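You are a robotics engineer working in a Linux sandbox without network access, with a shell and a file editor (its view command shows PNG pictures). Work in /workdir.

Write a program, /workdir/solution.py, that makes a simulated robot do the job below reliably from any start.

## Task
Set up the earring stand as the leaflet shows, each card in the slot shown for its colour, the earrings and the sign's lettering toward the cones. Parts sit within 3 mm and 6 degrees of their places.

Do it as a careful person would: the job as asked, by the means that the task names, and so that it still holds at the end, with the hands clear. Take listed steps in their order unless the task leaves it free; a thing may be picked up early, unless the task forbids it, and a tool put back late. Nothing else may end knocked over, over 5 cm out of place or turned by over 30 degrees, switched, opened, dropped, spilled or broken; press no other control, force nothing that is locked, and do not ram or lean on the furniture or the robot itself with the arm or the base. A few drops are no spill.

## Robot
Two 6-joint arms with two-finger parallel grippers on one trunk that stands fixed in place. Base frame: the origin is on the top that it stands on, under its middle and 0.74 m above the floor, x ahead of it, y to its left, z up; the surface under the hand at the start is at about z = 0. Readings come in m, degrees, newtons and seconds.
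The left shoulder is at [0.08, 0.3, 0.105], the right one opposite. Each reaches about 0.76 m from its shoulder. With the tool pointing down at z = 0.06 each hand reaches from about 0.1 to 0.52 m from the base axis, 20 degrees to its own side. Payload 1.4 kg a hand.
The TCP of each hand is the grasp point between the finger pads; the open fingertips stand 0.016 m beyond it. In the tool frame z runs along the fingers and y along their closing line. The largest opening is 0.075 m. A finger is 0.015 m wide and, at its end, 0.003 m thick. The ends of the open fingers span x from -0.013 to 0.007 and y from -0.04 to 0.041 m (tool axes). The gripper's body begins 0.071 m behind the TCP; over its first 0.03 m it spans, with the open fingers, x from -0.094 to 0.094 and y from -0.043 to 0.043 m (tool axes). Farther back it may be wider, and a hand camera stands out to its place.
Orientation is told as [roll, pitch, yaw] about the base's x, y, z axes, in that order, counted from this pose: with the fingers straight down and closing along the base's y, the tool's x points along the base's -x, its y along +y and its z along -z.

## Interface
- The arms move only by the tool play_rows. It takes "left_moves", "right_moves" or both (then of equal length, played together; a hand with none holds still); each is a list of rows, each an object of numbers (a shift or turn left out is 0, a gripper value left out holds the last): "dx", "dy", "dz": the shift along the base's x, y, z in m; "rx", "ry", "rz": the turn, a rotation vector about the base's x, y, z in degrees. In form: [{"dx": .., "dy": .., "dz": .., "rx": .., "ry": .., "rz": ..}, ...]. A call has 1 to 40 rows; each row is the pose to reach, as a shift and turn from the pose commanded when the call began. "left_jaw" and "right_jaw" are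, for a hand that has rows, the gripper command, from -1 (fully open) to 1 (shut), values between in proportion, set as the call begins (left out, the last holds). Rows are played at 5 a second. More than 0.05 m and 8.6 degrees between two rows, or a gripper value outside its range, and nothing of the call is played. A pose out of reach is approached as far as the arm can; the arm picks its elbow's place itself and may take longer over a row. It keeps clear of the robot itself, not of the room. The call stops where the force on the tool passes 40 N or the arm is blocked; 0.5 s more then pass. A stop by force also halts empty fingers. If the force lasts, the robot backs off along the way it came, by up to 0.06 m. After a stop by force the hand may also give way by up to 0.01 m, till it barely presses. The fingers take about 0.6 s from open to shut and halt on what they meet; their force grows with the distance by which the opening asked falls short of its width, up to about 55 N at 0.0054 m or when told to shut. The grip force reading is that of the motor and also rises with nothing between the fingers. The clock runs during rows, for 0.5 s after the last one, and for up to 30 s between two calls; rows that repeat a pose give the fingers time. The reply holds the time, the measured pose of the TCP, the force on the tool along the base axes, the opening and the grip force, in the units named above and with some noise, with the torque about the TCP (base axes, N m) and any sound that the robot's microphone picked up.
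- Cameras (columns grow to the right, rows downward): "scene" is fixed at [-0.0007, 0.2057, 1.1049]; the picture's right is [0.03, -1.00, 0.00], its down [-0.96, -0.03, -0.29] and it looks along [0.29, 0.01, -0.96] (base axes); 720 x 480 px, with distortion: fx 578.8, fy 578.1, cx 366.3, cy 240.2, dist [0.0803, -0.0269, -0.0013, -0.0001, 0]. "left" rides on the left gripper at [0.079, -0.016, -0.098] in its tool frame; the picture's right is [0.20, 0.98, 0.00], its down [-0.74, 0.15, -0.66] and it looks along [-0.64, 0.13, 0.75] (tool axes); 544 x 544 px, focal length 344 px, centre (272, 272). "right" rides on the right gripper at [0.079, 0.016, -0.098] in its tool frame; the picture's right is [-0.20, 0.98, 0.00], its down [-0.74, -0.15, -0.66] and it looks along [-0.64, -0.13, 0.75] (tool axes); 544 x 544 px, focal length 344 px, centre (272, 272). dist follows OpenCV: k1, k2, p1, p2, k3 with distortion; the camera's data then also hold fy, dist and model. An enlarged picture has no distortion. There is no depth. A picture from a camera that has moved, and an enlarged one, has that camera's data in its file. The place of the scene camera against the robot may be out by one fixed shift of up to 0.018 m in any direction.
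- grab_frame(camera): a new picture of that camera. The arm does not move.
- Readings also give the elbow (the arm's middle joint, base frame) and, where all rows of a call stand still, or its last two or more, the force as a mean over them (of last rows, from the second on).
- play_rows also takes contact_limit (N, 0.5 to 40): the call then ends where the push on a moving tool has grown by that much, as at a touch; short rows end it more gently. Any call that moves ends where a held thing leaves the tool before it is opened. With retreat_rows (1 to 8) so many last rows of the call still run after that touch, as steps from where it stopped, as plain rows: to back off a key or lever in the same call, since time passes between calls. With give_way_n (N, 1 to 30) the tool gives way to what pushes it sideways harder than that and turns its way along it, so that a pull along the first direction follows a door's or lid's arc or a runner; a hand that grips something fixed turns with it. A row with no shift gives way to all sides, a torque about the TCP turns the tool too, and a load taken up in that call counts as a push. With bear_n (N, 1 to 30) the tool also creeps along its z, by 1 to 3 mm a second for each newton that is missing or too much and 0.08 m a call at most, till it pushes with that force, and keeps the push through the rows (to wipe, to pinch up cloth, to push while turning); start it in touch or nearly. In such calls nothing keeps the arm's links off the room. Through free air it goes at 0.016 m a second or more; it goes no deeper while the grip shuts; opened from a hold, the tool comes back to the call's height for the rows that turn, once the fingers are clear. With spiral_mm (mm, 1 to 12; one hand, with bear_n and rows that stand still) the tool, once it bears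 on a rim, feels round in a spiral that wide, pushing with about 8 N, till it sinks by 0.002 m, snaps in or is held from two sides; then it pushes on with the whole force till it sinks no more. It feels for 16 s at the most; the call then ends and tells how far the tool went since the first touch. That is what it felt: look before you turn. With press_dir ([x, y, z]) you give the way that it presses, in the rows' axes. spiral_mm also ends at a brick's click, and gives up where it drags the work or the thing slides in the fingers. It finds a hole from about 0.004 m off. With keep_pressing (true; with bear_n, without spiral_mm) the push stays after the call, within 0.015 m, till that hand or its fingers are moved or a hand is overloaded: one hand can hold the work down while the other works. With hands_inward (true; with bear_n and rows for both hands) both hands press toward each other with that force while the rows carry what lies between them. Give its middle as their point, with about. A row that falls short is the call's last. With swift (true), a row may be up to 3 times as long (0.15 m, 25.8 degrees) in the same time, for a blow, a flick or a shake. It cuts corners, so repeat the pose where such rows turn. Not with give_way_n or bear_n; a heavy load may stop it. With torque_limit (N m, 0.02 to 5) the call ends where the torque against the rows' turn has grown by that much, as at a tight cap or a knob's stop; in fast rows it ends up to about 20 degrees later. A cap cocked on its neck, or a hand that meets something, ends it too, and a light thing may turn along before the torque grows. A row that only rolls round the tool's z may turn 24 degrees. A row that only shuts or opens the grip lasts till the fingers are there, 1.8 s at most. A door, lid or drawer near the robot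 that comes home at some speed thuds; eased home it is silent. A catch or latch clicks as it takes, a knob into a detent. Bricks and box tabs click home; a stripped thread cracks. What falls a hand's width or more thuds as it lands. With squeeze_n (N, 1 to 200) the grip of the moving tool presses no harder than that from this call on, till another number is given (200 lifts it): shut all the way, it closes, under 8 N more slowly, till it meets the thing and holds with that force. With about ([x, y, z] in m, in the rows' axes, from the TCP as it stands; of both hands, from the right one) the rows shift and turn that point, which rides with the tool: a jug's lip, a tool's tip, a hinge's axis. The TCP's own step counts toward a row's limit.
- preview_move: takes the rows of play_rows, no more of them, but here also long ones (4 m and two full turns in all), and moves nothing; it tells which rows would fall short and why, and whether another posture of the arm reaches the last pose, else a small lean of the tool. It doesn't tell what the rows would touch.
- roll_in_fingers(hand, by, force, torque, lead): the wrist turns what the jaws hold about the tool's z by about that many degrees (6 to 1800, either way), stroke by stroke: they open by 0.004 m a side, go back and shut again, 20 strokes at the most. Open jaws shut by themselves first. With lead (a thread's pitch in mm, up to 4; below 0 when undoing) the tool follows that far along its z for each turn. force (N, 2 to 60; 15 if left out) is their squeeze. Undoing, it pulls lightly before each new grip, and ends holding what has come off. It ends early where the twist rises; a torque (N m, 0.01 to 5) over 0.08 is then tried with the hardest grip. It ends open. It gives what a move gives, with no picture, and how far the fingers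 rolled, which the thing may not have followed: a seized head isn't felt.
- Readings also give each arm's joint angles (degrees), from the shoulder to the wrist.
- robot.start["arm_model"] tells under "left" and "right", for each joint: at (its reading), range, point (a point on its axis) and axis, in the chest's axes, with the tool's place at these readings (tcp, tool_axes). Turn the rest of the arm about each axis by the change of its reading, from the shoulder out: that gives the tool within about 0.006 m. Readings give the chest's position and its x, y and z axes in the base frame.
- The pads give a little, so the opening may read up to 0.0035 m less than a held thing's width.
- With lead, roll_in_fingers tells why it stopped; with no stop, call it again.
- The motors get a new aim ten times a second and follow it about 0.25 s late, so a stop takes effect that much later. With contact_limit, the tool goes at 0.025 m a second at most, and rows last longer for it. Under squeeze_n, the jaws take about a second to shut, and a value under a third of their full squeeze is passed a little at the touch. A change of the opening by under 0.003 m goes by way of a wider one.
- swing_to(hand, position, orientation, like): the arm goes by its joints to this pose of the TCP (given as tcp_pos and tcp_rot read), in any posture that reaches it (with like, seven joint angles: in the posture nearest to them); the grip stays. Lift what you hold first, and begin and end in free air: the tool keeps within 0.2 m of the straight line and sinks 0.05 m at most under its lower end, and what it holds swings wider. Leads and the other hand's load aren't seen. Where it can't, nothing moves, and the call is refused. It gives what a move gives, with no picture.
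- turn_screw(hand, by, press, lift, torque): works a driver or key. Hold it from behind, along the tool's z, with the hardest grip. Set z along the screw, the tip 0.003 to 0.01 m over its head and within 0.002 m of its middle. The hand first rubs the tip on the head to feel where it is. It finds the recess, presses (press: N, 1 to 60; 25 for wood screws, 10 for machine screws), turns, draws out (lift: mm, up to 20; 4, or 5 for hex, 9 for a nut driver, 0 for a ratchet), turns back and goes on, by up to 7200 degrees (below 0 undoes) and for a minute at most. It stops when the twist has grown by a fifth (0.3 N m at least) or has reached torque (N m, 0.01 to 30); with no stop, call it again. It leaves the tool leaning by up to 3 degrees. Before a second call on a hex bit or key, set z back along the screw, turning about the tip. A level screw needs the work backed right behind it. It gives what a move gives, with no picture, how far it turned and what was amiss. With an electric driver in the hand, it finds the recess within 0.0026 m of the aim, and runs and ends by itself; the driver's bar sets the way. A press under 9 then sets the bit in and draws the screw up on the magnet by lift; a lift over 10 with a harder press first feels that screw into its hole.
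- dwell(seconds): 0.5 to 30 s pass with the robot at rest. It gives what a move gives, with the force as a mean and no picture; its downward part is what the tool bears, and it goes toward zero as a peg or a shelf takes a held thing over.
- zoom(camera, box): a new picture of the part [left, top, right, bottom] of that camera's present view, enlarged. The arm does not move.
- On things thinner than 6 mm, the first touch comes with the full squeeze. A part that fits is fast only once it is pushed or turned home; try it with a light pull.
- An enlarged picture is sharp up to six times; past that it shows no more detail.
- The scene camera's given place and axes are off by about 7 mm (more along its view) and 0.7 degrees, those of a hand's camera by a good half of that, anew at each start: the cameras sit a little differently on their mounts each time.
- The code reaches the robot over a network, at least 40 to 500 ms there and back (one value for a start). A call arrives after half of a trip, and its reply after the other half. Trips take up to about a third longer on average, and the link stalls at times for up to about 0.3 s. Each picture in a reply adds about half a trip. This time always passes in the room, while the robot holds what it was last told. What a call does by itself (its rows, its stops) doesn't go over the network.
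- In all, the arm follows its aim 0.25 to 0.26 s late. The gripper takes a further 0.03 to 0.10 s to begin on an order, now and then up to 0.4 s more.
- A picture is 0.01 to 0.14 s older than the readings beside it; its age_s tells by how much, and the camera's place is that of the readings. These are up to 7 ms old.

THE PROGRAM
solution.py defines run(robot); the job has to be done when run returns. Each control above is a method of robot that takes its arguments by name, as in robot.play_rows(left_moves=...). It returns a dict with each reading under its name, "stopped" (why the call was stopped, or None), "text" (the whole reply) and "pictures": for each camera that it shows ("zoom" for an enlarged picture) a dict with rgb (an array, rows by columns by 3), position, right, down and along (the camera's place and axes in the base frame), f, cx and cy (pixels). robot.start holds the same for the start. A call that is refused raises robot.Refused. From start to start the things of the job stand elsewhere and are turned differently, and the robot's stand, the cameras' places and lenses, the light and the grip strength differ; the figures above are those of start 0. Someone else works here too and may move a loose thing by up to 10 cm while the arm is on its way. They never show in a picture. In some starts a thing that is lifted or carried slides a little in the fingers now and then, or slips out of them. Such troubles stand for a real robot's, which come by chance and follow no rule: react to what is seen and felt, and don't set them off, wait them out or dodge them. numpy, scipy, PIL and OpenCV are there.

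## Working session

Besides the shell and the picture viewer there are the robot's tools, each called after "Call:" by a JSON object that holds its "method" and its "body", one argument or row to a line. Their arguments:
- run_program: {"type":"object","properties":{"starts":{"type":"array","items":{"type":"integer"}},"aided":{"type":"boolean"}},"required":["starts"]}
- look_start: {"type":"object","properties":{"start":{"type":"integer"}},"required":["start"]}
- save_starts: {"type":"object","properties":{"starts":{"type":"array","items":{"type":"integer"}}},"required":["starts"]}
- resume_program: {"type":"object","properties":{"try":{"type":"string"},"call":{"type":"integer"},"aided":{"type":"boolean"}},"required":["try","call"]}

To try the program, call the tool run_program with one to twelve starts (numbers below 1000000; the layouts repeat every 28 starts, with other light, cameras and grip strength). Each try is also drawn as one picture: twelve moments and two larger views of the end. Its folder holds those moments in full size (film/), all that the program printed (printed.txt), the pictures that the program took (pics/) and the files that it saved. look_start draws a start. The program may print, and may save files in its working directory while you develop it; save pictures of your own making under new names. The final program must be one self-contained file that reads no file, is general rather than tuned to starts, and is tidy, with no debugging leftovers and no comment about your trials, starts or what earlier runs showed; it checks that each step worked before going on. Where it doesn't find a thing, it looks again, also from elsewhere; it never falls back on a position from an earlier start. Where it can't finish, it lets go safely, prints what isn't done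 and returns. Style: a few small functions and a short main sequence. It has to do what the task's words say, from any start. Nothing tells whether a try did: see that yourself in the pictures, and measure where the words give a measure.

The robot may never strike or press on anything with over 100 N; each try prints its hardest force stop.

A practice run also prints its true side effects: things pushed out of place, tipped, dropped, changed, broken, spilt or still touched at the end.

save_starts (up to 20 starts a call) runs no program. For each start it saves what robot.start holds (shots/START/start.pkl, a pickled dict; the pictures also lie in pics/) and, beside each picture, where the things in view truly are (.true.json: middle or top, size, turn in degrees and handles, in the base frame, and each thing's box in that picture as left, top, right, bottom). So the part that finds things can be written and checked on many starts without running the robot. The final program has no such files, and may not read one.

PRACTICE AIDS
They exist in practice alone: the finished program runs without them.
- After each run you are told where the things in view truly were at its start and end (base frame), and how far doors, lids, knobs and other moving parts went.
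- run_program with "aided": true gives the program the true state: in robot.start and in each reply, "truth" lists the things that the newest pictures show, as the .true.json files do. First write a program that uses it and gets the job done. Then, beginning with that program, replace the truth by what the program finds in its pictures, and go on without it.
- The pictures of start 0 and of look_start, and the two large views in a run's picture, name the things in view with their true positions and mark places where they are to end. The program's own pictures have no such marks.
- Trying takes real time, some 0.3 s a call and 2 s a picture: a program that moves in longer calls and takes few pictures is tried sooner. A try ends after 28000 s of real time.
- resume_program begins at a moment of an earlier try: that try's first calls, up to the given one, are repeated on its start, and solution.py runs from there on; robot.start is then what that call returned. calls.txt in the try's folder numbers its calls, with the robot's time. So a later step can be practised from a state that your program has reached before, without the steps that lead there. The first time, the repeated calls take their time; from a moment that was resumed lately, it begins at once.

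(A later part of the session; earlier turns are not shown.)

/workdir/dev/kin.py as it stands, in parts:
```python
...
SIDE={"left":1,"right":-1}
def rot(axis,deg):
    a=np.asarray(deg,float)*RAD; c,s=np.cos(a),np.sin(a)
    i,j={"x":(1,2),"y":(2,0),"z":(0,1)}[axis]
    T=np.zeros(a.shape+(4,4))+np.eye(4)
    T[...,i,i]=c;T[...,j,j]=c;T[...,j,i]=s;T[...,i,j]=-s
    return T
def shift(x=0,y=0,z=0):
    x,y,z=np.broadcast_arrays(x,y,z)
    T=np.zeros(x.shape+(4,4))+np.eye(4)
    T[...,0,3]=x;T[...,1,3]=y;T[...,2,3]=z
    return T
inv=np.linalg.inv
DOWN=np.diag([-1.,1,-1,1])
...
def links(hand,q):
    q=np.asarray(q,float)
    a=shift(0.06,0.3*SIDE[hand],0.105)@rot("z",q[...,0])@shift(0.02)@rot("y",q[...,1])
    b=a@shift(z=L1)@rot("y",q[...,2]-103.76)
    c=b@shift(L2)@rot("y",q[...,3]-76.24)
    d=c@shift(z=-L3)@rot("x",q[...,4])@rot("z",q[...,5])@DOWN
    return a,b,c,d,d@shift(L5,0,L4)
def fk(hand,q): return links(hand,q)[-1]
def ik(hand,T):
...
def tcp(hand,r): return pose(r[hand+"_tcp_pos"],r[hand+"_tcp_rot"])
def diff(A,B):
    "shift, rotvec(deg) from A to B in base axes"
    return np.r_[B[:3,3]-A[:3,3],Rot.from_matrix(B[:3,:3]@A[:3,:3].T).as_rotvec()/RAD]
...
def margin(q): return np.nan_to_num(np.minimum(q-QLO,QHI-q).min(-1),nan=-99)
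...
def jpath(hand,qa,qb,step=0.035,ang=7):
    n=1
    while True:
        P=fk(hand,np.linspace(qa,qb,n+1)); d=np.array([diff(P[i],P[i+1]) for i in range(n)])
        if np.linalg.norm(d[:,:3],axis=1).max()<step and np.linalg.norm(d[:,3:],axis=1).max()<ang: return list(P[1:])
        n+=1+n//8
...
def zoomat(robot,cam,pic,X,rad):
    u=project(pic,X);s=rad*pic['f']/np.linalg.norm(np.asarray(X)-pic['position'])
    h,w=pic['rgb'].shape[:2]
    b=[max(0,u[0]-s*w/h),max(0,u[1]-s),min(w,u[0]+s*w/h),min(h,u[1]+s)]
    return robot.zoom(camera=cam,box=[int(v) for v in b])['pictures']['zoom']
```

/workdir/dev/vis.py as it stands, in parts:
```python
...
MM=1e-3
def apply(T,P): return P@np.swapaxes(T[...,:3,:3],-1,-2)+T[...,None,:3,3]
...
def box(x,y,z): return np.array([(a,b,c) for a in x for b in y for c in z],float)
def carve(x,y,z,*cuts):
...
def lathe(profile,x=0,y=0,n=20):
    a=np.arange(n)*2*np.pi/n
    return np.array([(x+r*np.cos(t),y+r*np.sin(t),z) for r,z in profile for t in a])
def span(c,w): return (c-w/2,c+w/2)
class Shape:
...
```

View /workdir/v/a.png

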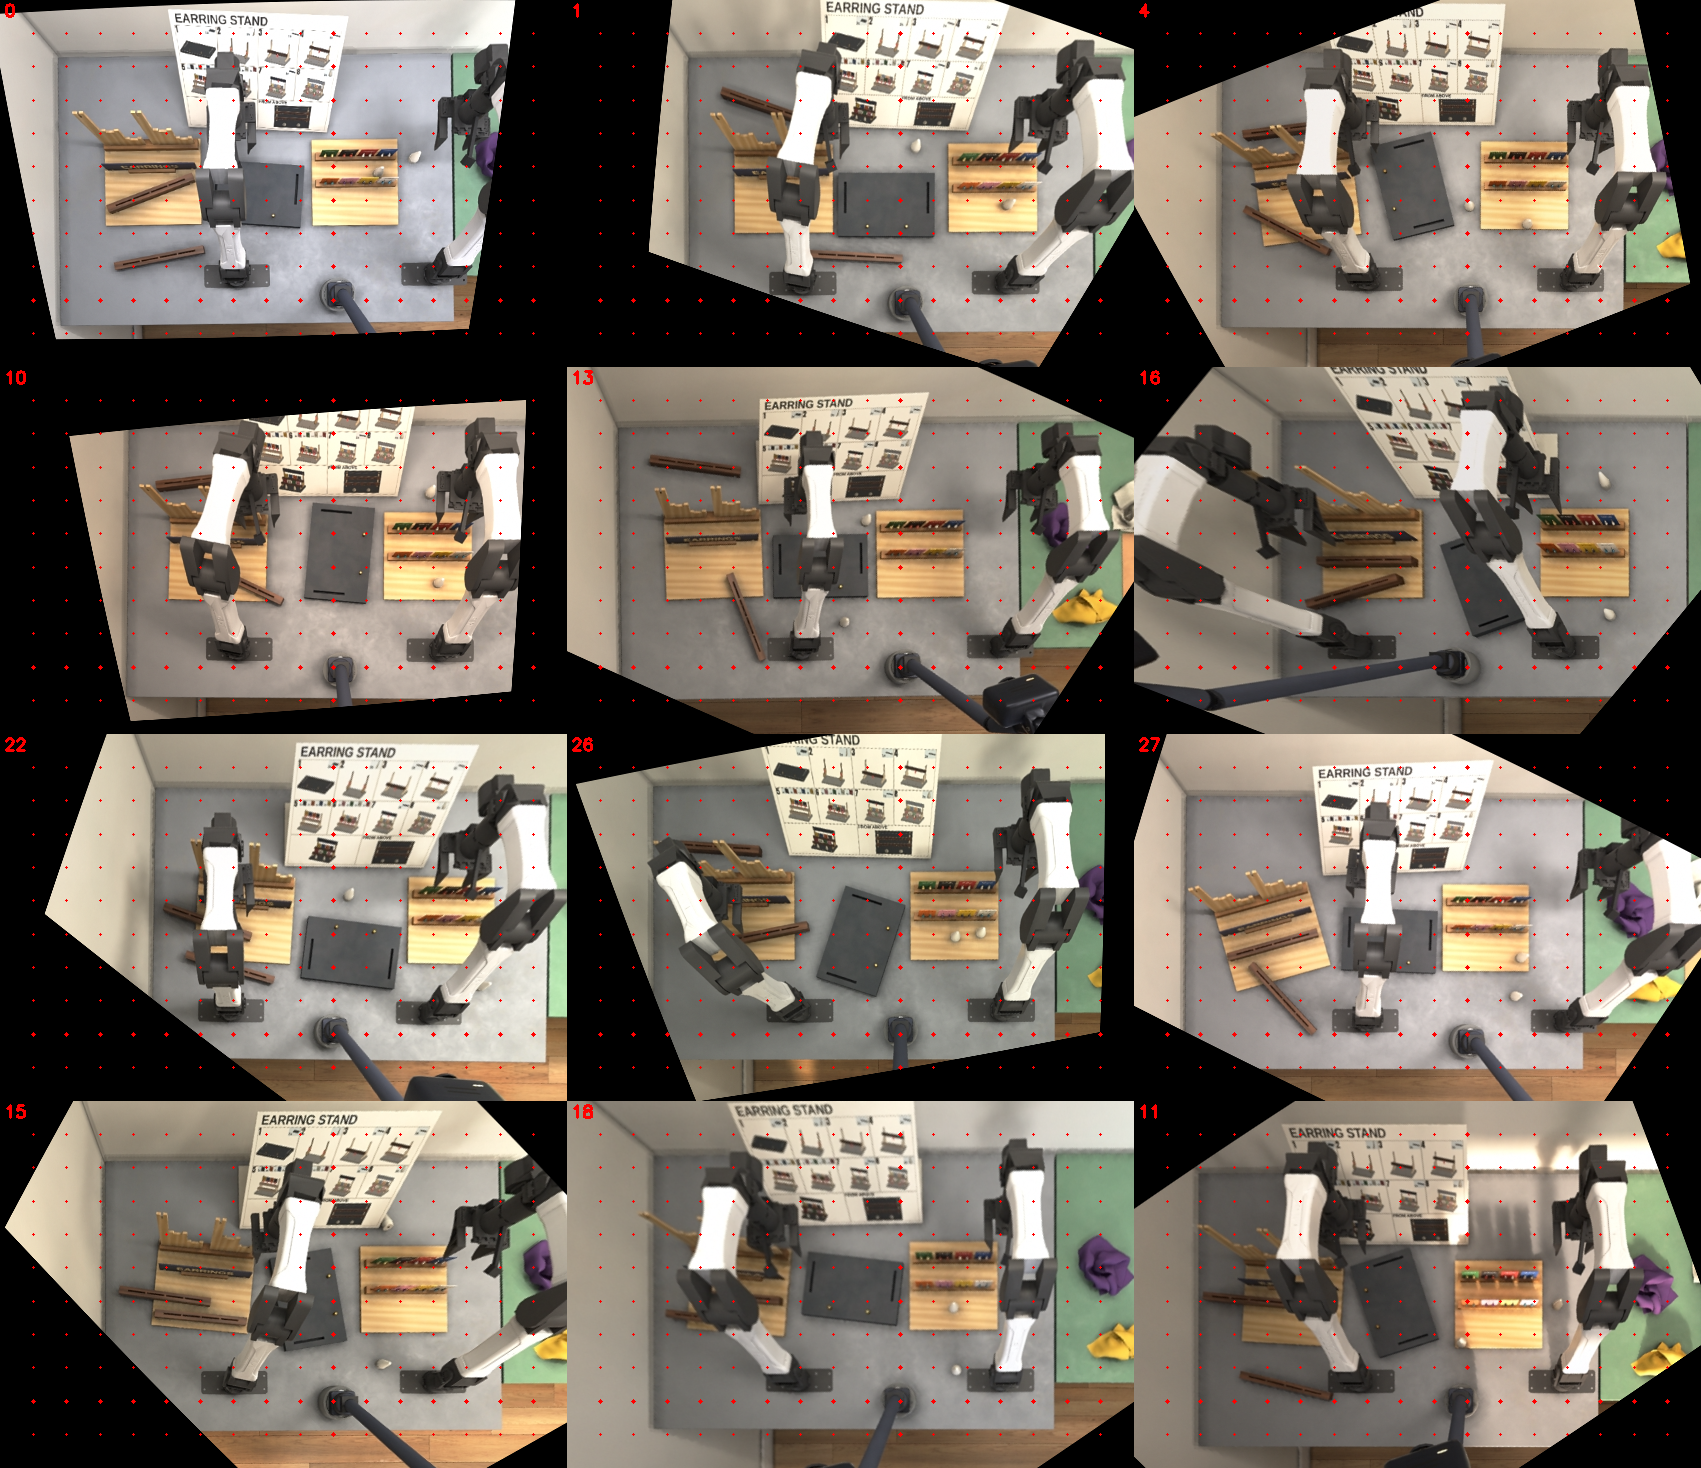

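```bash
cd /workdir/dev
cat > shapes.py <<'E'
from vis import *
SLATE,OAK,BEECH,WALNUT,TEAK,NAVY,BRASS,CHALK,GREY,BLACK=(70,75,82),(215,175,115),(235,195,135),(125,88,72),(175,122,82),(45,50,75),(200,160,50),(225,222,212),(145,150,160),(55,55,55)
XS=(-84,-28,28,84)
PLINTH=Shape((SLATE,carve(span(0,280),span(0,184),(2.5,22),*[(span(x,7),span(20,91),(3,22)) for x in (-120,120)])),(BRASS,[lathe([(3,22),(3,36)],x,-66,12) for x in (-56,56)]))
SIDEP=Shape((OAK,carve(span(0,6),span(0,122),(0,183),((-9,9),(-61,35.2),(88,183)),((-9,9),(-61,-14.5),(38,183)),((-9,9),span(10,23.5),(80,183)),((-9,9),span(-38,23.5),(30,183)),((-9,9),span(48,5.2),(163.5,183)))+[box(span(0,6),span(0,89),(-18,0))]))
RAIL=Shape((WALNUT,carve(span(0,270),span(0,22),(0,26),*[(span(x,7.5),(-20,20),(0,7)) for x in (-120,120)],*[(span(x,51),span(0,4.4),(14,26)) for x in XS])))
SIGN=Shape((NAVY,carve(span(0,270),span(0,4),(0,48),*[(span(x,7.5),(-20,20),(0,8)) for x in (-120,120)])))
CONE=Shape((CHALK,[lathe([(14,0),(14,15),(4,54)])]))
RAILBOARD=Shape((BEECH,[box(span(0,260),span(0,260),(2.5,9))]),(TEAK,[box(span(0,280),span(109,28),(9,27)),box(span(0,140),(27,36.5),(9,20)),box(span(0,140),(41.5,51),(9,20))]))
CARDBOARD=Shape((BEECH,[box(span(0,260),span(0,260),(2.5,9))]),(TEAK,sum([carve(span(0,241),span(y,22),(9,23),*[(span(x,50.5),span(y,3.8),(12,23)) for x in XS]) for y in (-5,75)],[])))
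CARDCOL=dict(yellow=(220,190,40),blue=(40,85,165),orange=(230,115,45),black=(45,45,45),red=(175,45,45),white=(235,232,222),green=(50,125,60),pink=(235,150,190))
CARDS={k:Shape((c,[box(span(0,48),span(0,1.5),(0,64))])) for k,c in CARDCOL.items()}
TABLE=Shape((GREY,[box((-300,750),(-900,900),(-30,2.5))]))
LEAF=Shape((CHALK,[[(x,y+t,z) for x in (-220,220) for y,z in ((-70,0),(70,266)) for t in (0,3)],box((-220,220),(-70,70),(0,5))]))
def fingers(op,s0=1):
    P=[]
    for s in (1,-1):
        f=lambda pts:np.array(pts,float)*[1,s*s0,1]+[0,s*s0*op*500,0]
        P+=[f([(x,y,16) for x in (-6,7) for y in (0,3)]+[(x,y,-12) for x in (-32,7) for y in (0,7)]),
            f([(x,y,-12) for x in (-32,7) for y in (0,7)]+[(x,y,-52) for x in (-85,7) for y in (0,24)]),f(box((-95,7),(0,25),(-52,-64))),f(box((-44,7) if s==1 else (-95,-44),(-40,25),(-60,-70)))]
    return Shape((BLACK,P+[box((-94,7),(-43,43),(-88,-68)),lathe([(29,-88),(29,-190)],-44,0,10)]))
def onfloor(c,yaw,z=0): return shift(c[0],c[1],z)@rot('z',yaw)
E
cat > plan0.py <<'E'
from shapes import *
def blade():
    out=[]
    for z,x0,t in ((14.5,-7,3),(10,-11,3.6),(5,-16,4.2),(-1,-22,5),(-8,-28,6),(-16,-36,8.5),(-25,-45,12.5),(-36,-60,17),(-48,-90,23),(-60,-96,25)):
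        for x in np.linspace(x0+t/2,7-t/2,int(np.ceil((7-x0-t)/max(t,7)))+1): out.append((x,t/2,z,t/2))
    return np.array(out)
BL=blade()
def hand_balls(hand,op):
    f=[(BL+[0,op*500,0,0])*[1,s,1,1] for s in (1,-1)]
    body=[(x,y,-78,13) for x in np.linspace(-83,-4,4) for y in np.linspace(-32,32,4)]+[(-44,0,z,31) for z in (-105,-135,-166)]+[(-80,0,-98,17),(88,-16*SIDE[hand],-107,18)]+[(x,-16*SIDE[hand]*(x+44)/130,-122+(x+10)/9,6) for x in range(-5,75,13)]
    return np.vstack(f+[body])*MM
NF=2*len(BL)
ARM=[(0,(0,0,z),38) for z in (60,120,180)]+[(1,(0,0,0),55),(1,(50,0,25),50)]+[(1,(x,0,25*(1-x/252)),35) for x in (110,160,210)]+[(2,(0,0,0),45),(2,(45,0,-45),35),(2,(60,0,-74),35)]
def balls(hand,q,op):
    L=links(hand,q);B=hand_balls(hand,op)
    return np.concatenate([apply(L[4],B[:,:3])]+[apply(L[k],np.array([p])*MM) for k,p,r in ARM],-2),np.r_[B[:,3],[r*MM for k,p,r in ARM]]
def gap(P,R,scene,cap=0.02):
    "P: n,m,3 -> n"
    n,m=P.shape[:2];P=P.reshape(-1,3).astype(np.float32);R=np.tile(R,n).astype(np.float32);out=np.full(n*m,cap,np.float32)
    for shape,T in scene:
        M=inv(T).astype(np.float32);L=P@M[:3,:3].T+M[:3,3]
        d=abs(L-shape.mid.astype(np.float32))-((shape.hi-shape.lo)/2).astype(np.float32)
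        k=np.flatnonzero(np.maximum(np.maximum(d[:,0],d[:,1]),d[:,2])-R<cap)
        if len(k): out[k]=np.minimum(out[k],np.maximum.reduceat(shape.planes[:,:3]@L[k].T+shape.planes[:,3:],shape.starts).min(0)-R[k])
    return out.reshape(n,m).min(1)
def grasp(pts,axis,tilts):
    "closing along part axis (deg about z; 90=x, 0=y)"
    return np.array([shift(*np.array(p)*MM)@rot('z',a)@rot('y',t)@DOWN for p in pts for a0 in axis for a in (a0,a0+180) for t in tilts])
TL=range(-70,71,10)
GR=dict(side=grasp([(0,y,z) for y,z in ((48,175),(48,150),(48,120),(48,95),(48,65),(25,80),(5,72),(-5,78),(-5,55),(-50,32),(25,55))],[90],range(-90,91,10)),
 rail=grasp([(x,0,20) for x in range(-100,101,20)],[0],TL),sign=grasp([(x,0,z) for x in range(-120,121,20) for z in (28,40)],[0],TL),
 card=grasp([(x,0,60) for x in (-12,0,12)],[0],TL),cone=grasp([(0,0,20)],range(0,180,15),range(-60,61,15)))
W=dict(side=6,rail=22,sign=4,card=1.5,cone=28)
def feas(hand,kind,shape,X,scene,lift,G=None):
    G=GR[kind] if G is None else G
    T=np.array([shift(z=z)@X@G for z in (0,lift)]+[X@G@shift(z=-0.02)]);q=ik(hand,T);ok=margin(q).min(0)>3;c=np.full(len(G),-1.);op=(W[kind]+12)*MM
    if ok.any():
        qq=q[:,ok];P,R=balls(hand,qq.reshape(-1,6),op);c[ok]=gap(P,R,scene).reshape(3,-1).min(0)
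        B=hand_balls(hand,op);c[ok]=np.minimum(c[ok],gap(apply(G[ok],B[:,:3]),B[:,3],[(shape,np.eye(4))]))
    return c
E
cat > feas.py <<'E'
from plan0 import *
import json
def layout(s):
    T=[]
    for k in (s,s+28):
        try: t=json.load(open(f'../shots/{k}/pics/000_scene.true.json'))['things']
        except: continue
        if len(t)>len(T):T=t
    by=lambda n:[x for x in T if x['name']==n]
    P=by('slate plinth')[0];P=onfloor(P['centre'],P['yaw'])
    sg=by('earring sign')[0];SG=onfloor(sg['centre'],sg['yaw'],0.009);RB=SG@shift(0,-0.039,-0.009)
    g=by('green display card')[0];CB=onfloor(g['centre'],g['yaw'])@shift(0.084,-0.069)
    D=dict(plinth=(PLINTH,P),rb=(RAILBOARD,RB),cb=(CARDBOARD,CB),sign=(SIGN,SG),table=(TABLE,np.eye(4)),leaf=(LEAF,onfloor(CB[:2,3]+[0.263,0.285],-90)),
       wall=(Shape((GREY,[box((405,500),(-2000,2000),(0,900)),box((-900,500),(900,1000),(0,900))])),shift(*CB[:3,3])),
       pole=(Shape((GREY,[lathe([(55,0),(55,60),(30,100),(30,400)])]+[lathe([(55,0),(55,140)],60,y) for y in (-300,300)])),np.eye(4)))
    for i,x in enumerate(by('stepped side')): D[f'side{i}']=(SIDEP,onfloor(x['centre'],x['yaw'],0.029))
    for i,x in enumerate(by('slotted rail')): D[f'rail{i}']=(RAIL,onfloor(x['centre'],x['yaw'],x['centre'][2]-0.013))
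    for i,x in enumerate(by('ring cone')): D[f'cone{i}']=(CONE,onfloor(x['centre'],0,x['centre'][2]-0.027) if x['centre'][2]>0.02 else shift(*x['centre'])@rot('z',x['yaw'])@rot('y',100)@shift(z=-0.027))
    for i,c in enumerate('orange pink yellow white green black red blue'.split()): D[c]=(CARDS[c],CB@shift(XS[i%4]*MM,-0.005+0.08*(i//4),0.012))
    return D
GOALS=[('side0','side',shift(-.12,.02,.022),.026),('side1','side',shift(.12,.02,.022),.026),('rail0','rail',shift(0,-.018,.045),.024),('rail1','rail',shift(0,.03,.095),.024)]+\
 [(c,'card',shift(XS[i%4]*MM,.03-.048*(i//4),.109-.05*(i//4)),.018) for i,c in enumerate('yellow blue orange black red white green pink'.split())]+[('sign','sign',shift(0,.068,.1775),.034),('cone0','cone',shift(-.056,-.066,.022),.02),('cone1','cone',shift(.056,-.066,.022),.02)]
if __name__=='__main__':
  for s in range(28):
    D=layout(s);P=D['plinth'][1];out=[]
    for n,kind,X,lift in GOALS:
        if n not in D: continue
        sh,X0=D.pop(n);S=list(D.values());r=''
        pk={h:feas(h,kind,sh,X0,S,0.025)>0.002 for h in SIDE};pl={h:feas(h,kind,sh,P@X,S,lift)>0.002 for h in SIDE}
        for h in SIDE:
            if (pk[h]&pl[h]).any() or (kind=='rail' and (pk[h]&(feas(h,kind,sh,P@X@rot('z',180),S,lift)>0.002)).any()) or (kind=='cone' and (pk[h].reshape(24,-1).any(0)&pl[h].reshape(24,-1).any(0)).any()): r+=h[0].upper()
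        if not r: r='('+''.join(h[0] for h in SIDE if pk[h].any())+'>'+''.join(h[0] for h in SIDE if pl[h].any())+')'
        out.append('%-7s'%r);D[n]=(sh,P@X)
    print('%2d %4d'%(s,np.degrees(np.arctan2(P[1,0],P[0,0]))),P[:2,3].round(2),*out)
E
time python3 feas.py
```

```text
 0  -94 [0.3  0.24] (>)     (>)     (>)     (>)     (>)     (>)     (>)     (>)     (>)     (>)     (>)     (>)     (>)     (>)     (>)    
 1  -90 [0.29 0.05] (>)     (>)     (>)     (>)     (>)     (>)     (>)     (>)     (>)     (>)     (>)     (>)     (>)     (>)     (>)    
 2   18 [0.28 0.22] (>)     (>)     (>)     (>)     (>)     (>)     (>)     (>)     (>)     (>)     (>)     (>)     (>)     (>)     (>)    
 3   12 [0.34 0.25] (>)     (>)     (>)     (>)     (>)     (>)     (>)     (>)     (>)     (>)     (>)     (>)     (>)     (>)     (>)    
 4 -166 [0.33 0.17] (>)     (>)     (>)     (>)     (>)     (>)     (>)     (>)     (>)     (>)     (>)     (>)     (>)     (>)     (>)    
 5    6 [0.27 0.14] (>)     (>)     (>)     (>)     (>)     (>)     (>)     (>)     (>)     (>)     (>)     (>)     (>)     (>)     (>)    
 6 -175 [0.24 0.05] (>)     (>)     (>)     (>)     (>)     (>)     (>)     (>)     (>)     (>)     (>)     (>)     (>)     (>)     (>)    
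 7 -150 [0.23 0.04] (>)     (>)     (>)     (>)     (>)     (>)     (>)     (>)     (>)     (>)     (>)     (>)     (>)     (>)     (>)    
 8  180 [0.34 0.24] (>)     (>)     (>)     (>)     (>)     (>)     (>)     (>)     (>)     (>)     (>)     (>)     (>)     (>)     (>)    
 9  -92 [0.29 0.04] (>)     (>)     (>)     (>)     (>)     (>)     (>)     (>)     (>)     (>)     (>)     (>)     (>)     (>)     (>)    
10   -5 [0.34 0.  ] (>)     (>)     (>)     (>)     (>)     (>)     (>)     (>)     (>)     (>)     (>)     (>)     (>)     (>)     (>)    
11 -162 [0.29 0.2 ] (>)     (>)     (>)     (>)     (>)     (>)     (>)     (>)     (>)     (>)     (>)     (>)     (>)     (>)     (>)    
12  -93 [0.3  0.13] (>)     (>)     (>)     (>)     (>)     (>)     (>)     (>)     (>)     (>)     (>)     (>)     (>)     (>)     (>)    
13  -90 [0.3  0.24] (>)     (>)     (>)     (>)     (>)     (>)     (>)     (>)     (>)     (>)     (>)     (>)     (>)     (>)     (>)    
14  -90 [0.32 0.05] (>)     (>)     (>)     (>)     (>)     (>)     (>)     (>)     (>)     (>)     (>)     (>)     (>)     (>)     (>)    
15   10 [0.31 0.08] (>)     (>)     (>)     (>)     (>)     (>)     (>)     (>)     (>)     (>)     (>)     (>)     (>)     (>)     (>)    
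16   20 [ 0.25 -0.08] (>)     (>)     (>)     (>)     (>)     (>)     (>)     (>)     (>)     (>)     (>)     (>)     (>)     (>)     (>)    
17  173 [0.28 0.2 ] (>)     (>)     (>)     (>)     (>)     (>)     (>)     (>)     (>)     (>)     (>)     (>)     (>)     (>)     (>)    
18  -97 [0.33 0.14] (>)     (>)     (>)     (>)     (>)     (>)     (>)     (>)     (>)     (>)     (>)     (>)     (>)     (>)     (>)    
19  -90 [0.3  0.24] (>)     (>)     (>)     (>)     (>)     (>)     (>)     (>)     (>)     (>)     (>)     (>)     (>)     (>)     (>)    
20 -179 [0.34 0.29] (>)     (>)     (>)     (>)     (>)     (>)     (>)     (>)     (>)     (>)     (>)     (>)     (>)     (>)     (>)    
21   21 [0.25 0.05] (>)     (>)     (>)     (>)     (>)     (>)     (>)     (>)     (>)     (>)     (>)     (>)     (>)     (>)     (>)    
22   84 [ 0.24 -0.06] (>)     (>)     (>)     (>)     (>)     (>)     (>)     (>)     (>)     (>)     (>)     (>)     (>)     (>)     (>)    
23  146 [0.34 0.14] (>)     (>)     (>)     (>)     (>)     (>)     (>)     (>)     (>)     (>)     (>)     (>)     (>)     (>)    
24  -91 [0.29 0.25] (>)     (>)     (>)     (>)     (>)     (>)     (>)     (>)     (>)     (>)     (>)     (>)     (>)     (>)     (>)    
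25  172 [0.35 0.08] (>)     (>)     (>)     (>)     (>)     (>)     (>)     (>)     (>)     (>)     (>)     (>)     (>)     (>)     (>)    
26  -18 [0.26 0.12] (>)     (>)     (>)     (>)     (>)     (>)     (>)     (>)     (>)     (>)     (>)     (>)     (>)     (>)     (>)    
27  -92 [0.3  0.23] (>)     (>)     (>)     (>)     (>)     (>)     (>)     (>)     (>)     (>)     (>)     (>)     (>)     (>)     (>)    
real	1m38.687s
user	3m7.946s
sys	0m1.123s
```

```bash
cd /workdir/dev; sed -i 's/for z in (60,120,180)/for z in (120,180)/; ' plan0.py; sed -i 's/lathe(\[(55,0),(55,140)\],60,y)/lathe([(50,0),(50,135)],65,y)/' feas.py; export OMP_NUM_THREADS=1; time python3 feas.py
```

```text
 0  -94 [0.3  0.24] (>l)    L       (>lr)   L       (lr>)   R       (lr>lr) L       (lr>lr) LR      LR      LR      (l>r)   (lr>l)  (>lr)  
 1  -90 [0.29 0.05] (l>lr)  LR      (>lr)   (>lr)   R       R       R       R       R       R       LR      R       L       LR      (>lr)  
 2   18 [0.28 0.22] (>lr)   (l>lr)  L       L       (r>l)   (r>lr)  (lr>l)  (r>l)   (r>lr)  (r>lr)  (r>l)   (r>l)   (l>l)   (>lr)   (>r)   
 3   12 [0.34 0.25] (>lr)   L       L       L       L       L       L       L       L       L       L       L       (l>l)   (>lr)   (>lr)  
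 4 -166 [0.33 0.17] (>lr)   L       (>lr)   L       R       R       R       (lr>l)  R       R       R       R       L       L       (>l)   
 5    6 [0.27 0.14] (>lr)   L       L       (>lr)   (r>l)   (r>lr)  L       (lr>l)  R       R       (lr>lr) (lr>lr) L       (>lr)   (>lr)  
 6 -175 [0.24 0.05] (l>lr)  L       L       L       R       R       R       (lr>)   R       R       R       R       (l>r)   R       (>lr)  
 7 -150 [0.23 0.04] (l>lr)  L       L       L       R       R       R       R       R       R       R       LR      (l>r)   R       (>lr)  
 8  180 [0.34 0.24] (>lr)   L       (>l)    L       (lr>l)  (lr>l)  (lr>l)  (lr>l)  (lr>l)  (lr>l)  (lr>l)  (lr>l)  L       (>l)    L      
 9  -92 [0.29 0.04] (l>lr)  LR      L       LR      R       R       R       R       R       R       LR      R       L       (>lr)   R      
10   -5 [0.34 0.  ] (l>lr)  (lr>lr) (>lr)   LR      R       R       L       (lr>lr) R       R       R       R       L       R       (>r)   
11 -162 [0.29 0.2 ] (>lr)   L       L       (>lr)   (lr>lr) R       R       (lr>l)  R       R       R       R       L       (>l)    L      
12  -93 [0.3  0.13] (l>lr)  L       L       L       R       R       LR      LR      R       LR      LR      LR      (l>r)   (>lr)   (>lr)  
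13  -90 [0.3  0.24] (>l)    L       (>lr)   L       (lr>)   R       (lr>lr) L       R       LR      LR      LR      (l>r)   (>l)    (>lr)  
14  -90 [0.32 0.05] (l>lr)  L       L       (>lr)   R       R       LR      R       R       R       R       R       (l>lr)  (>lr)   (>lr)  
15   10 [0.31 0.08] (l>lr)  (l>lr)  L       L       R       R       L       (lr>l)  R       R       L       L       L       (>lr)   (>lr)  
16   20 [ 0.25 -0.08] (>lr)   R       LR      L       R       R       R       R       R       R       R       R       (lr>r)  (>r)    (>r)   
17  173 [0.28 0.2 ] (>lr)   L       L       L       (lr>l)  (r>l)   (lr>l)  (r>l)   (lr>l)  (lr>l)  (r>l)   (lr>l)  L       (>l)    (>l)   
18  -97 [0.33 0.14] (>l)    L       L       L       R       R       LR      R       R       LR      LR      LR      (l>r)   (>lr)   LR     
19  -90 [0.3  0.24] (>l)    L       L       L       (lr>)   R       (lr>lr) L       R       LR      LR      LR      (l>r)   (lr>l)  (>lr)  
20 -179 [0.34 0.29] (>lr)   L       L       (>l)    (lr>l)  (lr>l)  (lr>l)  (lr>l)  (lr>l)  (lr>l)  (lr>l)  (lr>l)  L       (>l)    (>l)   
21   21 [0.25 0.05] (l>lr)  LR      L       L       (r>)    R       L       R       R       R       LR      LR      (l>r)   R       R      
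22   84 [ 0.24 -0.06] (>r)    (l>lr)  L       LR      R       R       R       R       R       R       R       R       L       (>lr)   (>lr)  
23  146 [0.34 0.14] (>lr)   L       L       L       (lr>l)  (r>l)   (lr>l)  (r>l)   (r>l)   (r>l)   (r>l)   (lr>l)  L       (>l)   
24  -91 [0.29 0.25] (>l)    L       (>lr)   L       (lr>)   R       (lr>lr) L       R       LR      LR      LR      (l>r)   L       LR     
25  172 [0.35 0.08] (l>lr)  L       (>lr)   L       R       R       R       (r>l)   R       R       R       R       L       (>l)    L      
26  -18 [0.26 0.12] (>lr)   L       (>lr)   L       (r>l)   (r>l)   L       (lr>l)  (r>l)   (r>l)   (r>l)   LR      L       LR      R      
27  -92 [0.3  0.23] (>l)    L       L       L       (lr>)   R       (lr>lr) L       R       LR      LR      LR      (l>r)   L       (>lr)  
real	1m37.664s
user	1m34.076s
sys	0m1.056s
```

```bash
cd /workdir/dev
cat > e4.py <<'E'
import pickle
def run(robot):
    r=robot.start;sc=r['pictures']['scene'];out=[];rng=np.random.default_rng(0)
    Q={h:ik(h,tcp(h,r)) for h in SIDE}
    def go(q2,tag,hold=1,one=False):
        nonlocal r
        P={h:jpath(h,Q[h],q2[h]) for h in SIDE};n=max(len(p) for p in P.values())
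        rows={h+'_moves':[dict(zip(("dx","dy","dz","rx","ry","rz"),map(float,diff(fk(h,Q[h]),T)))) for T in fk(h,np.linspace(Q[h],q2[h],n+1)[1:].tolist()+[q2[h]]*hold)] for h in SIDE}
        r=robot.play_rows(**rows);Q.update(q2)
        if r['stopped']:print(r['stopped'])
        out.append((tag,dict(Q),{k:v for k,v in r.items() if k not in('pictures','truth')}))
    go({h:Q[h]+[0,-25,20,-2,0,0] for h in SIDE},'big')
    go({h:np.array([0,-25,95,65,0,0.]) for h in SIDE},'big')
    go({h:np.array([0,-70,150,20,0,0.]) for h in SIDE},'big')
    robot.zoom(camera='scene',box=[0,0,720,480])
    lf=[t for t in robot.start['truth'] if 'green' in t['name']][0]['centre']
    zoomat(robot,'scene',sc,[lf[0]+0.19,lf[1]+0.2,0.13],0.19)
    base={h:np.array([-40*SIDE[h],-10,95,60,10,20.]) for h in SIDE}
    go(base,'big')
    for i in range(8): go({h:base[h]+rng.uniform(-1,1,6)*[8,8,8,8,30,60] for h in SIDE},'big')
    go(base,'big')
    for d in [1]*14+[-1]*22+[1]*14:
        go({h:Q[h]+d*0.15 for h in SIDE},'fine',0)
    pickle.dump(out,open('e4.pkl','wb'))
E
cat kin.py e4.py > ../solution.py
```

```text
(no output)
```

Call:
{"method": "run_program", "body": {
  "starts": [0,2,11,16,23,26],
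  "aided": true
}}

```text
start 0: the program ran to its end; ended at 80 s after 65 calls; force stops 0; side effects: none; picture: runs/008_start0/film.png
truly, at the start (base frame, m): slate plinth middle [0.305, 0.239, 0.018], turned -94.0 degrees; stepped side middle [0.454, 0.626, 0.112], turned 0.0 degrees; slotted rail middle [0.116, 0.53, 0.013], turned -80.0 degrees; ring cone middle [0.363, -0.127, 0.036], turned -8.0 degrees; stepped side middle [0.455, 0.482, 0.112], turned 0.0 degrees; slotted rail middle [0.308, 0.551, 0.022], turned 110.0 degrees; ring cone middle [0.409, -0.238, 0.027], turned -119.0 degrees; red display card middle [0.408, -0.088, 0.044], turned -90.0 degrees; white display card middle [0.328, -0.144, 0.044], turned -90.0 degrees; green display card middle [0.408, 0.024, 0.044], turned -90.0 degrees; pink display card middle [0.328, -0.032, 0.044], turned -90.0 degrees; yellow display card middle [0.328, -0.088, 0.044], turned -90.0 degrees; blue display card middle [0.408, -0.144, 0.044], turned -90.0 degrees; orange display card middle [0.328, 0.024, 0.044], turned -90.0 degrees; black display card middle [0.408, -0.032, 0.044], turned -90.0 degrees; earring sign middle [0.385, 0.551, 0.033], turned -90.0 degrees
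truly, at the end (base frame, m): slate plinth middle [0.305, 0.239, 0.018], turned -94.0 degrees; stepped side middle [0.454, 0.626, 0.112], turned 0.0 degrees; slotted rail middle [0.116, 0.53, 0.013], turned -80.0 degrees; stepped side middle [0.455, 0.482, 0.112], turned 0.0 degrees; slotted rail middle [0.308, 0.551, 0.022], turned 110.0 degrees; red display card middle [0.408, -0.088, 0.044], turned -90.0 degrees; green display card middle [0.408, 0.024, 0.044], turned -90.0 degrees; pink display card middle [0.328, -0.032, 0.044], turned -90.0 degrees; yellow display card middle [0.328, -0.088, 0.044], turned -90.0 degrees; blue display card middle [0.408, -0.144, 0.044], turned -90.0 degrees; orange display card middle [0.328, 0.024, 0.044], turned -90.0 degrees; black display card middle [0.408, -0.032, 0.044], turned -90.0 degrees; earring sign middle [0.385, 0.551, 0.033], turned -90.0 degrees; card board middle [0.339, -0.06, 0.012], turned -90.0 degrees; earring stand leaflet middle [0.599, 0.227, 0.133], turned -93.0 degrees

start 2: the program ran to its end; ended at 76 s after 65 calls; force stops 0; side effects: none; picture: runs/008_start2/film.png
truly, at the start (base frame, m): slate plinth middle [0.282, 0.216, 0.018], turned 18.0 degrees; stepped side middle [0.452, 0.616, 0.112], turned -4.0 degrees; slotted rail middle [0.284, 0.581, 0.022], turned 84.0 degrees; ring cone middle [0.144, -0.158, 0.01], turned 54.0 degrees; stepped side middle [0.442, 0.472, 0.112], turned -4.0 degrees; slotted rail middle [0.242, 0.556, 0.022], turned -94.0 degrees; ring cone middle [0.134, -0.015, 0.027], turned 54.0 degrees; red display card middle [0.408, -0.088, 0.044], turned -90.0 degrees; white display card middle [0.328, -0.144, 0.044], turned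 -90.0 degrees; green display card middle [0.408, 0.024, 0.044], turned -90.0 degrees; pink display card middle [0.328, -0.032, 0.044], turned -90.0 degrees; yellow display card middle [0.328, -0.088, 0.044], turned -90.0 degrees; blue display card middle [0.408, -0.144, 0.044], turned -90.0 degrees; orange display card middle [0.328, 0.024, 0.044], turned -90.0 degrees; black display card middle [0.408, -0.032, 0.044], turned -90.0 degrees; earring sign middle [0.377, 0.546, 0.033], turned -94.0 degrees
truly, at the end (base frame, m): slate plinth middle [0.282, 0.216, 0.018], turned 18.0 degrees; stepped side middle [0.452, 0.616, 0.112], turned -4.0 degrees; slotted rail middle [0.284, 0.581, 0.022], turned 84.0 degrees; ring cone middle [0.144, -0.158, 0.01], turned 54.0 degrees; stepped side middle [0.442, 0.472, 0.112], turned -4.0 degrees; slotted rail middle [0.242, 0.556, 0.022], turned -94.0 degrees; ring cone middle [0.134, -0.015, 0.027], turned 54.0 degrees; red display card middle [0.408, -0.088, 0.044], turned -90.0 degrees; white display card middle [0.328, -0.144, 0.044], turned -90.0 degrees; green display card middle [0.408, 0.024, 0.044], turned -90.0 degrees; pink display card middle [0.328, -0.032, 0.044], turned -90.0 degrees; yellow display card middle [0.328, -0.088, 0.044], turned -90.0 degrees; blue display card middle [0.408, -0.144, 0.044], turned -90.0 degrees; orange display card middle [0.328, 0.024, 0.044], turned -90.0 degrees; black display card middle [0.408, -0.032, 0.044], turned -90.0 degrees; earring sign middle [0.377, 0.546, 0.033], turned -94.0 degrees

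start 11: the program ran to its end; ended at 91 s after 65 calls; force stops 0; side effects: none; picture: runs/008_start11/film.png
truly, at the start (base frame, m): slate plinth middle [0.29, 0.198, 0.018], turned -162.0 degrees; stepped side middle [0.412, 0.57, 0.112], turned -3.0 degrees; slotted rail middle [0.294, 0.615, 0.022], turned -95.0 degrees; ring cone middle [0.287, -0.284, 0.027], turned 88.0 degrees; stepped side middle [0.404, 0.427, 0.112], turned -3.0 degrees; slotted rail middle [0.046, 0.517, 0.013], turned -104.0 degrees; ring cone middle [0.173, 0.0, 0.036], turned 70.0 degrees; red display card middle [0.358, -0.138, 0.044], turned -90.0 degrees; white display card middle [0.278, -0.194, 0.044], turned -90.0 degrees; green display card middle [0.358, -0.026, 0.044], turned -90.0 degrees; pink display card middle [0.278, -0.082, 0.044], turned -90.0 degrees; yellow display card middle [0.278, -0.138, 0.044], turned -90.0 degrees; blue display card middle [0.358, -0.194, 0.044], turned -90.0 degrees; orange display card middle [0.278, -0.026, 0.044], turned -90.0 degrees; black display card middle [0.358, -0.082, 0.044], turned -90.0 degrees; earring sign middle [0.338, 0.499, 0.033], turned -93.0 degrees
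truly, at the end (base frame, m): slate plinth middle [0.29, 0.198, 0.018], turned -162.0 degrees; stepped side middle [0.412, 0.57, 0.112], turned -3.0 degrees; slotted rail middle [0.294, 0.615, 0.022], turned -95.0 degrees; stepped side middle [0.404, 0.427, 0.112], turned -3.0 degrees; slotted rail middle [0.046, 0.517, 0.013], turned -104.0 degrees; ring cone middle [0.173, 0.0, 0.036], turned 70.0 degrees; white display card middle [0.278, -0.194, 0.044], turned -90.0 degrees; green display card middle [0.358, -0.026, 0.044], turned -90.0 degrees; pink display card middle [0.278, -0.082, 0.044], turned -90.0 degrees; yellow display card middle [0.278, -0.138, 0.044], turned -90.0 degrees; orange display card middle [0.278, -0.026, 0.044], turned -90.0 degrees; black display card middle [0.358, -0.082, 0.044], turned -90.0 degrees; earring sign middle [0.338, 0.499, 0.033], turned -93.0 degrees; card board middle [0.289, -0.11, 0.012], turned -90.0 degrees; earring stand leaflet middle [0.564, 0.19, 0.133], turned -90.0 degrees; rail board middle [0.3, 0.502, 0.014], turned -93.0 degrees

start 16: the program ran to its end; ended at 76 s after 65 calls; force stops 0; side effects: none; picture: runs/008_start16/film.png
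truly, at the start (base frame, m): slate plinth middle [0.251, -0.079, 0.018], turned 20.0 degrees; stepped side middle [0.44, 0.339, 0.112], turned 1.0 degrees; slotted rail middle [0.303, 0.262, 0.022], turned -89.0 degrees; ring cone middle [0.154, -0.435, 0.027], turned -100.0 degrees; stepped side middle [0.442, 0.195, 0.112], turned 1.0 degrees; slotted rail middle [0.216, 0.298, 0.022], turned -73.0 degrees; ring cone middle [0.543, -0.421, 0.027], turned -124.0 degrees; red display card middle [0.408, -0.388, 0.044], turned -90.0 degrees; white display card middle [0.328, -0.444, 0.044], turned -90.0 degrees; green display card middle [0.408, -0.276, 0.044], turned -90.0 degrees; pink display card middle [0.328, -0.332, 0.044], turned -90.0 degrees; yellow display card middle [0.328, -0.388, 0.044], turned -90.0 degrees; blue display card middle [0.408, -0.444, 0.044], turned -90.0 degrees; orange display card middle [0.328, -0.276, 0.044], turned -90.0 degrees; black display card middle [0.408, -0.332, 0.044], turned -90.0 degrees; earring sign middle [0.371, 0.263, 0.033], turned -89.0 degrees
truly, at the end (base frame, m): slate plinth middle [0.251, -0.079, 0.018], turned 20.0 degrees; stepped side middle [0.44, 0.339, 0.112], turned 1.0 degrees; slotted rail middle [0.303, 0.262, 0.022], turned -89.0 degrees; ring cone middle [0.154, -0.435, 0.027], turned -100.0 degrees; stepped side middle [0.442, 0.195, 0.112], turned 1.0 degrees; slotted rail middle [0.216, 0.298, 0.022], turned -73.0 degrees; ring cone middle [0.543, -0.421, 0.027], turned -124.0 degrees; red display card middle [0.408, -0.388, 0.044], turned -90.0 degrees; white display card middle [0.328, -0.444, 0.044], turned -90.0 degrees; green display card middle [0.408, -0.276, 0.044], turned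 -90.0 degrees; pink display card middle [0.328, -0.332, 0.044], turned -90.0 degrees; yellow display card middle [0.328, -0.388, 0.044], turned -90.0 degrees; blue display card middle [0.408, -0.444, 0.044], turned -90.0 degrees; orange display card middle [0.328, -0.276, 0.044], turned -90.0 degrees; black display card middle [0.408, -0.332, 0.044], turned -90.0 degrees; earring sign middle [0.371, 0.263, 0.033], turned -89.0 degrees

start 23: the program ran to its end; ended at 81 s after 65 calls; force stops 0; side effects: none; picture: runs/008_start23/film.png
truly, at the start (base frame, m): slate plinth middle [0.337, 0.138, 0.018], turned 146.0 degrees; stepped side middle [0.448, 0.541, 0.112], turned 1.0 degrees; slotted rail middle [0.326, 0.481, 0.022], turned -98.0 degrees; stepped side middle [0.45, 0.397, 0.112], turned 1.0 degrees; slotted rail middle [0.229, 0.495, 0.022], turned -99.0 degrees; ring cone middle [0.46, -0.328, 0.027], turned 150.0 degrees; red display card middle [0.408, -0.188, 0.044], turned -90.0 degrees; white display card middle [0.328, -0.244, 0.044], turned -90.0 degrees; green display card middle [0.408, -0.076, 0.044], turned -90.0 degrees; pink display card middle [0.328, -0.132, 0.044], turned -90.0 degrees; yellow display card middle [0.328, -0.188, 0.044], turned -90.0 degrees; blue display card middle [0.408, -0.244, 0.044], turned -90.0 degrees; orange display card middle [0.328, -0.076, 0.044], turned -90.0 degrees; black display card middle [0.408, -0.132, 0.044], turned -90.0 degrees; earring sign middle [0.379, 0.465, 0.033], turned -89.0 degrees; card board middle [0.339, -0.16, 0.012], turned -90.0 degrees
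truly, at the end (base frame, m): slate plinth middle [0.337, 0.138, 0.018], turned 146.0 degrees; stepped side middle [0.448, 0.541, 0.112], turned 1.0 degrees; slotted rail middle [0.326, 0.481, 0.022], turned -98.0 degrees; ring cone middle [0.58, -0.17, 0.027], turned -167.0 degrees; stepped side middle [0.45, 0.397, 0.112], turned 1.0 degrees; slotted rail middle [0.229, 0.495, 0.022], turned -99.0 degrees; ring cone middle [0.46, -0.328, 0.027], turned 150.0 degrees; red display card middle [0.408, -0.188, 0.044], turned -90.0 degrees; white display card middle [0.328, -0.244, 0.044], turned -90.0 degrees; green display card middle [0.408, -0.076, 0.044], turned -90.0 degrees; pink display card middle [0.328, -0.132, 0.044], turned -90.0 degrees; yellow display card middle [0.328, -0.188, 0.044], turned -90.0 degrees; blue display card middle [0.408, -0.244, 0.044], turned -90.0 degrees; orange display card middle [0.328, -0.076, 0.044], turned -90.0 degrees; black display card middle [0.408, -0.132, 0.044], turned -90.0 degrees; earring sign middle [0.379, 0.465, 0.033], turned -89.0 degrees

start 26: the program ran to its end; ended at 75 s after 65 calls; force stops 0; side effects: none; picture: runs/008_start26/film.png
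truly, at the start (base frame, m): slate plinth middle [0.262, 0.116, 0.018], turned -18.0 degrees; stepped side middle [0.447, 0.534, 0.112], turned 0.0 degrees; slotted rail middle [0.538, 0.547, 0.013], turned 86.0 degrees; ring cone middle [0.273, -0.161, 0.036], turned -127.0 degrees; stepped side middle [0.448, 0.39, 0.112], turned 0.0 degrees; slotted rail middle [0.28, 0.402, 0.022], turned -79.0 degrees; ring cone middle [0.284, -0.235, 0.036], turned 16.0 degrees; red display card middle [0.408, -0.188, 0.044], turned -90.0 degrees; white display card middle [0.328, -0.244, 0.044], turned -90.0 degrees; green display card middle [0.408, -0.076, 0.044], turned -90.0 degrees; pink display card middle [0.328, -0.132, 0.044], turned -90.0 degrees; yellow display card middle [0.328, -0.188, 0.044], turned -90.0 degrees; blue display card middle [0.408, -0.244, 0.044], turned -90.0 degrees; orange display card middle [0.328, -0.076, 0.044], turned -90.0 degrees; black display card middle [0.408, -0.132, 0.044], turned -90.0 degrees; earring sign middle [0.378, 0.459, 0.033], turned -90.0 degrees
truly, at the end (base frame, m): slate plinth middle [0.262, 0.116, 0.018], turned -18.0 degrees; stepped side middle [0.447, 0.534, 0.112], turned 0.0 degrees; slotted rail middle [0.538, 0.547, 0.013], turned 86.0 degrees; ring cone middle [0.273, -0.161, 0.036], turned -127.0 degrees; stepped side middle [0.448, 0.39, 0.112], turned 0.0 degrees; slotted rail middle [0.28, 0.402, 0.022], turned -79.0 degrees; ring cone middle [0.284, -0.235, 0.036], turned 16.0 degrees; green display card middle [0.408, -0.076, 0.044], turned -90.0 degrees; yellow display card middle [0.328, -0.188, 0.044], turned -90.0 degrees; orange display card middle [0.328, -0.076, 0.044], turned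 -90.0 degrees; black display card middle [0.408, -0.132, 0.044], turned -90.0 degrees; earring sign middle [0.378, 0.459, 0.033], turned -90.0 degrees; card board middle [0.339, -0.16, 0.012], turned -90.0 degrees; earring stand leaflet middle [0.611, 0.116, 0.133], turned -92.0 degrees; rail board middle [0.34, 0.459, 0.014], turned -90.0 degrees
```

```bash
cd /workdir; ls -la --time-style=full-iso runs | tail -7
```

```text
drwxr-xr-x  4 agent agent 4096 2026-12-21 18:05:07.651259958 +0000 007_start9
drwxr-xr-x  4 agent agent 4096 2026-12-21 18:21:27.139293716 +0000 008_start0
drwxr-xr-x  4 agent agent 4096 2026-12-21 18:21:59.531294832 +0000 008_start11
drwxr-xr-x  4 agent agent 4096 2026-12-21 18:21:20.983293504 +0000 008_start16
drwxr-xr-x  4 agent agent 4096 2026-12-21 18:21:25.419293656 +0000 008_start2
drwxr-xr-x  4 agent agent 4096 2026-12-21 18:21:30.843673417 +0000 008_start23
drwxr-xr-x  4 agent agent 4096 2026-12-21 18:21:46.359294378 +0000 008_start26
```

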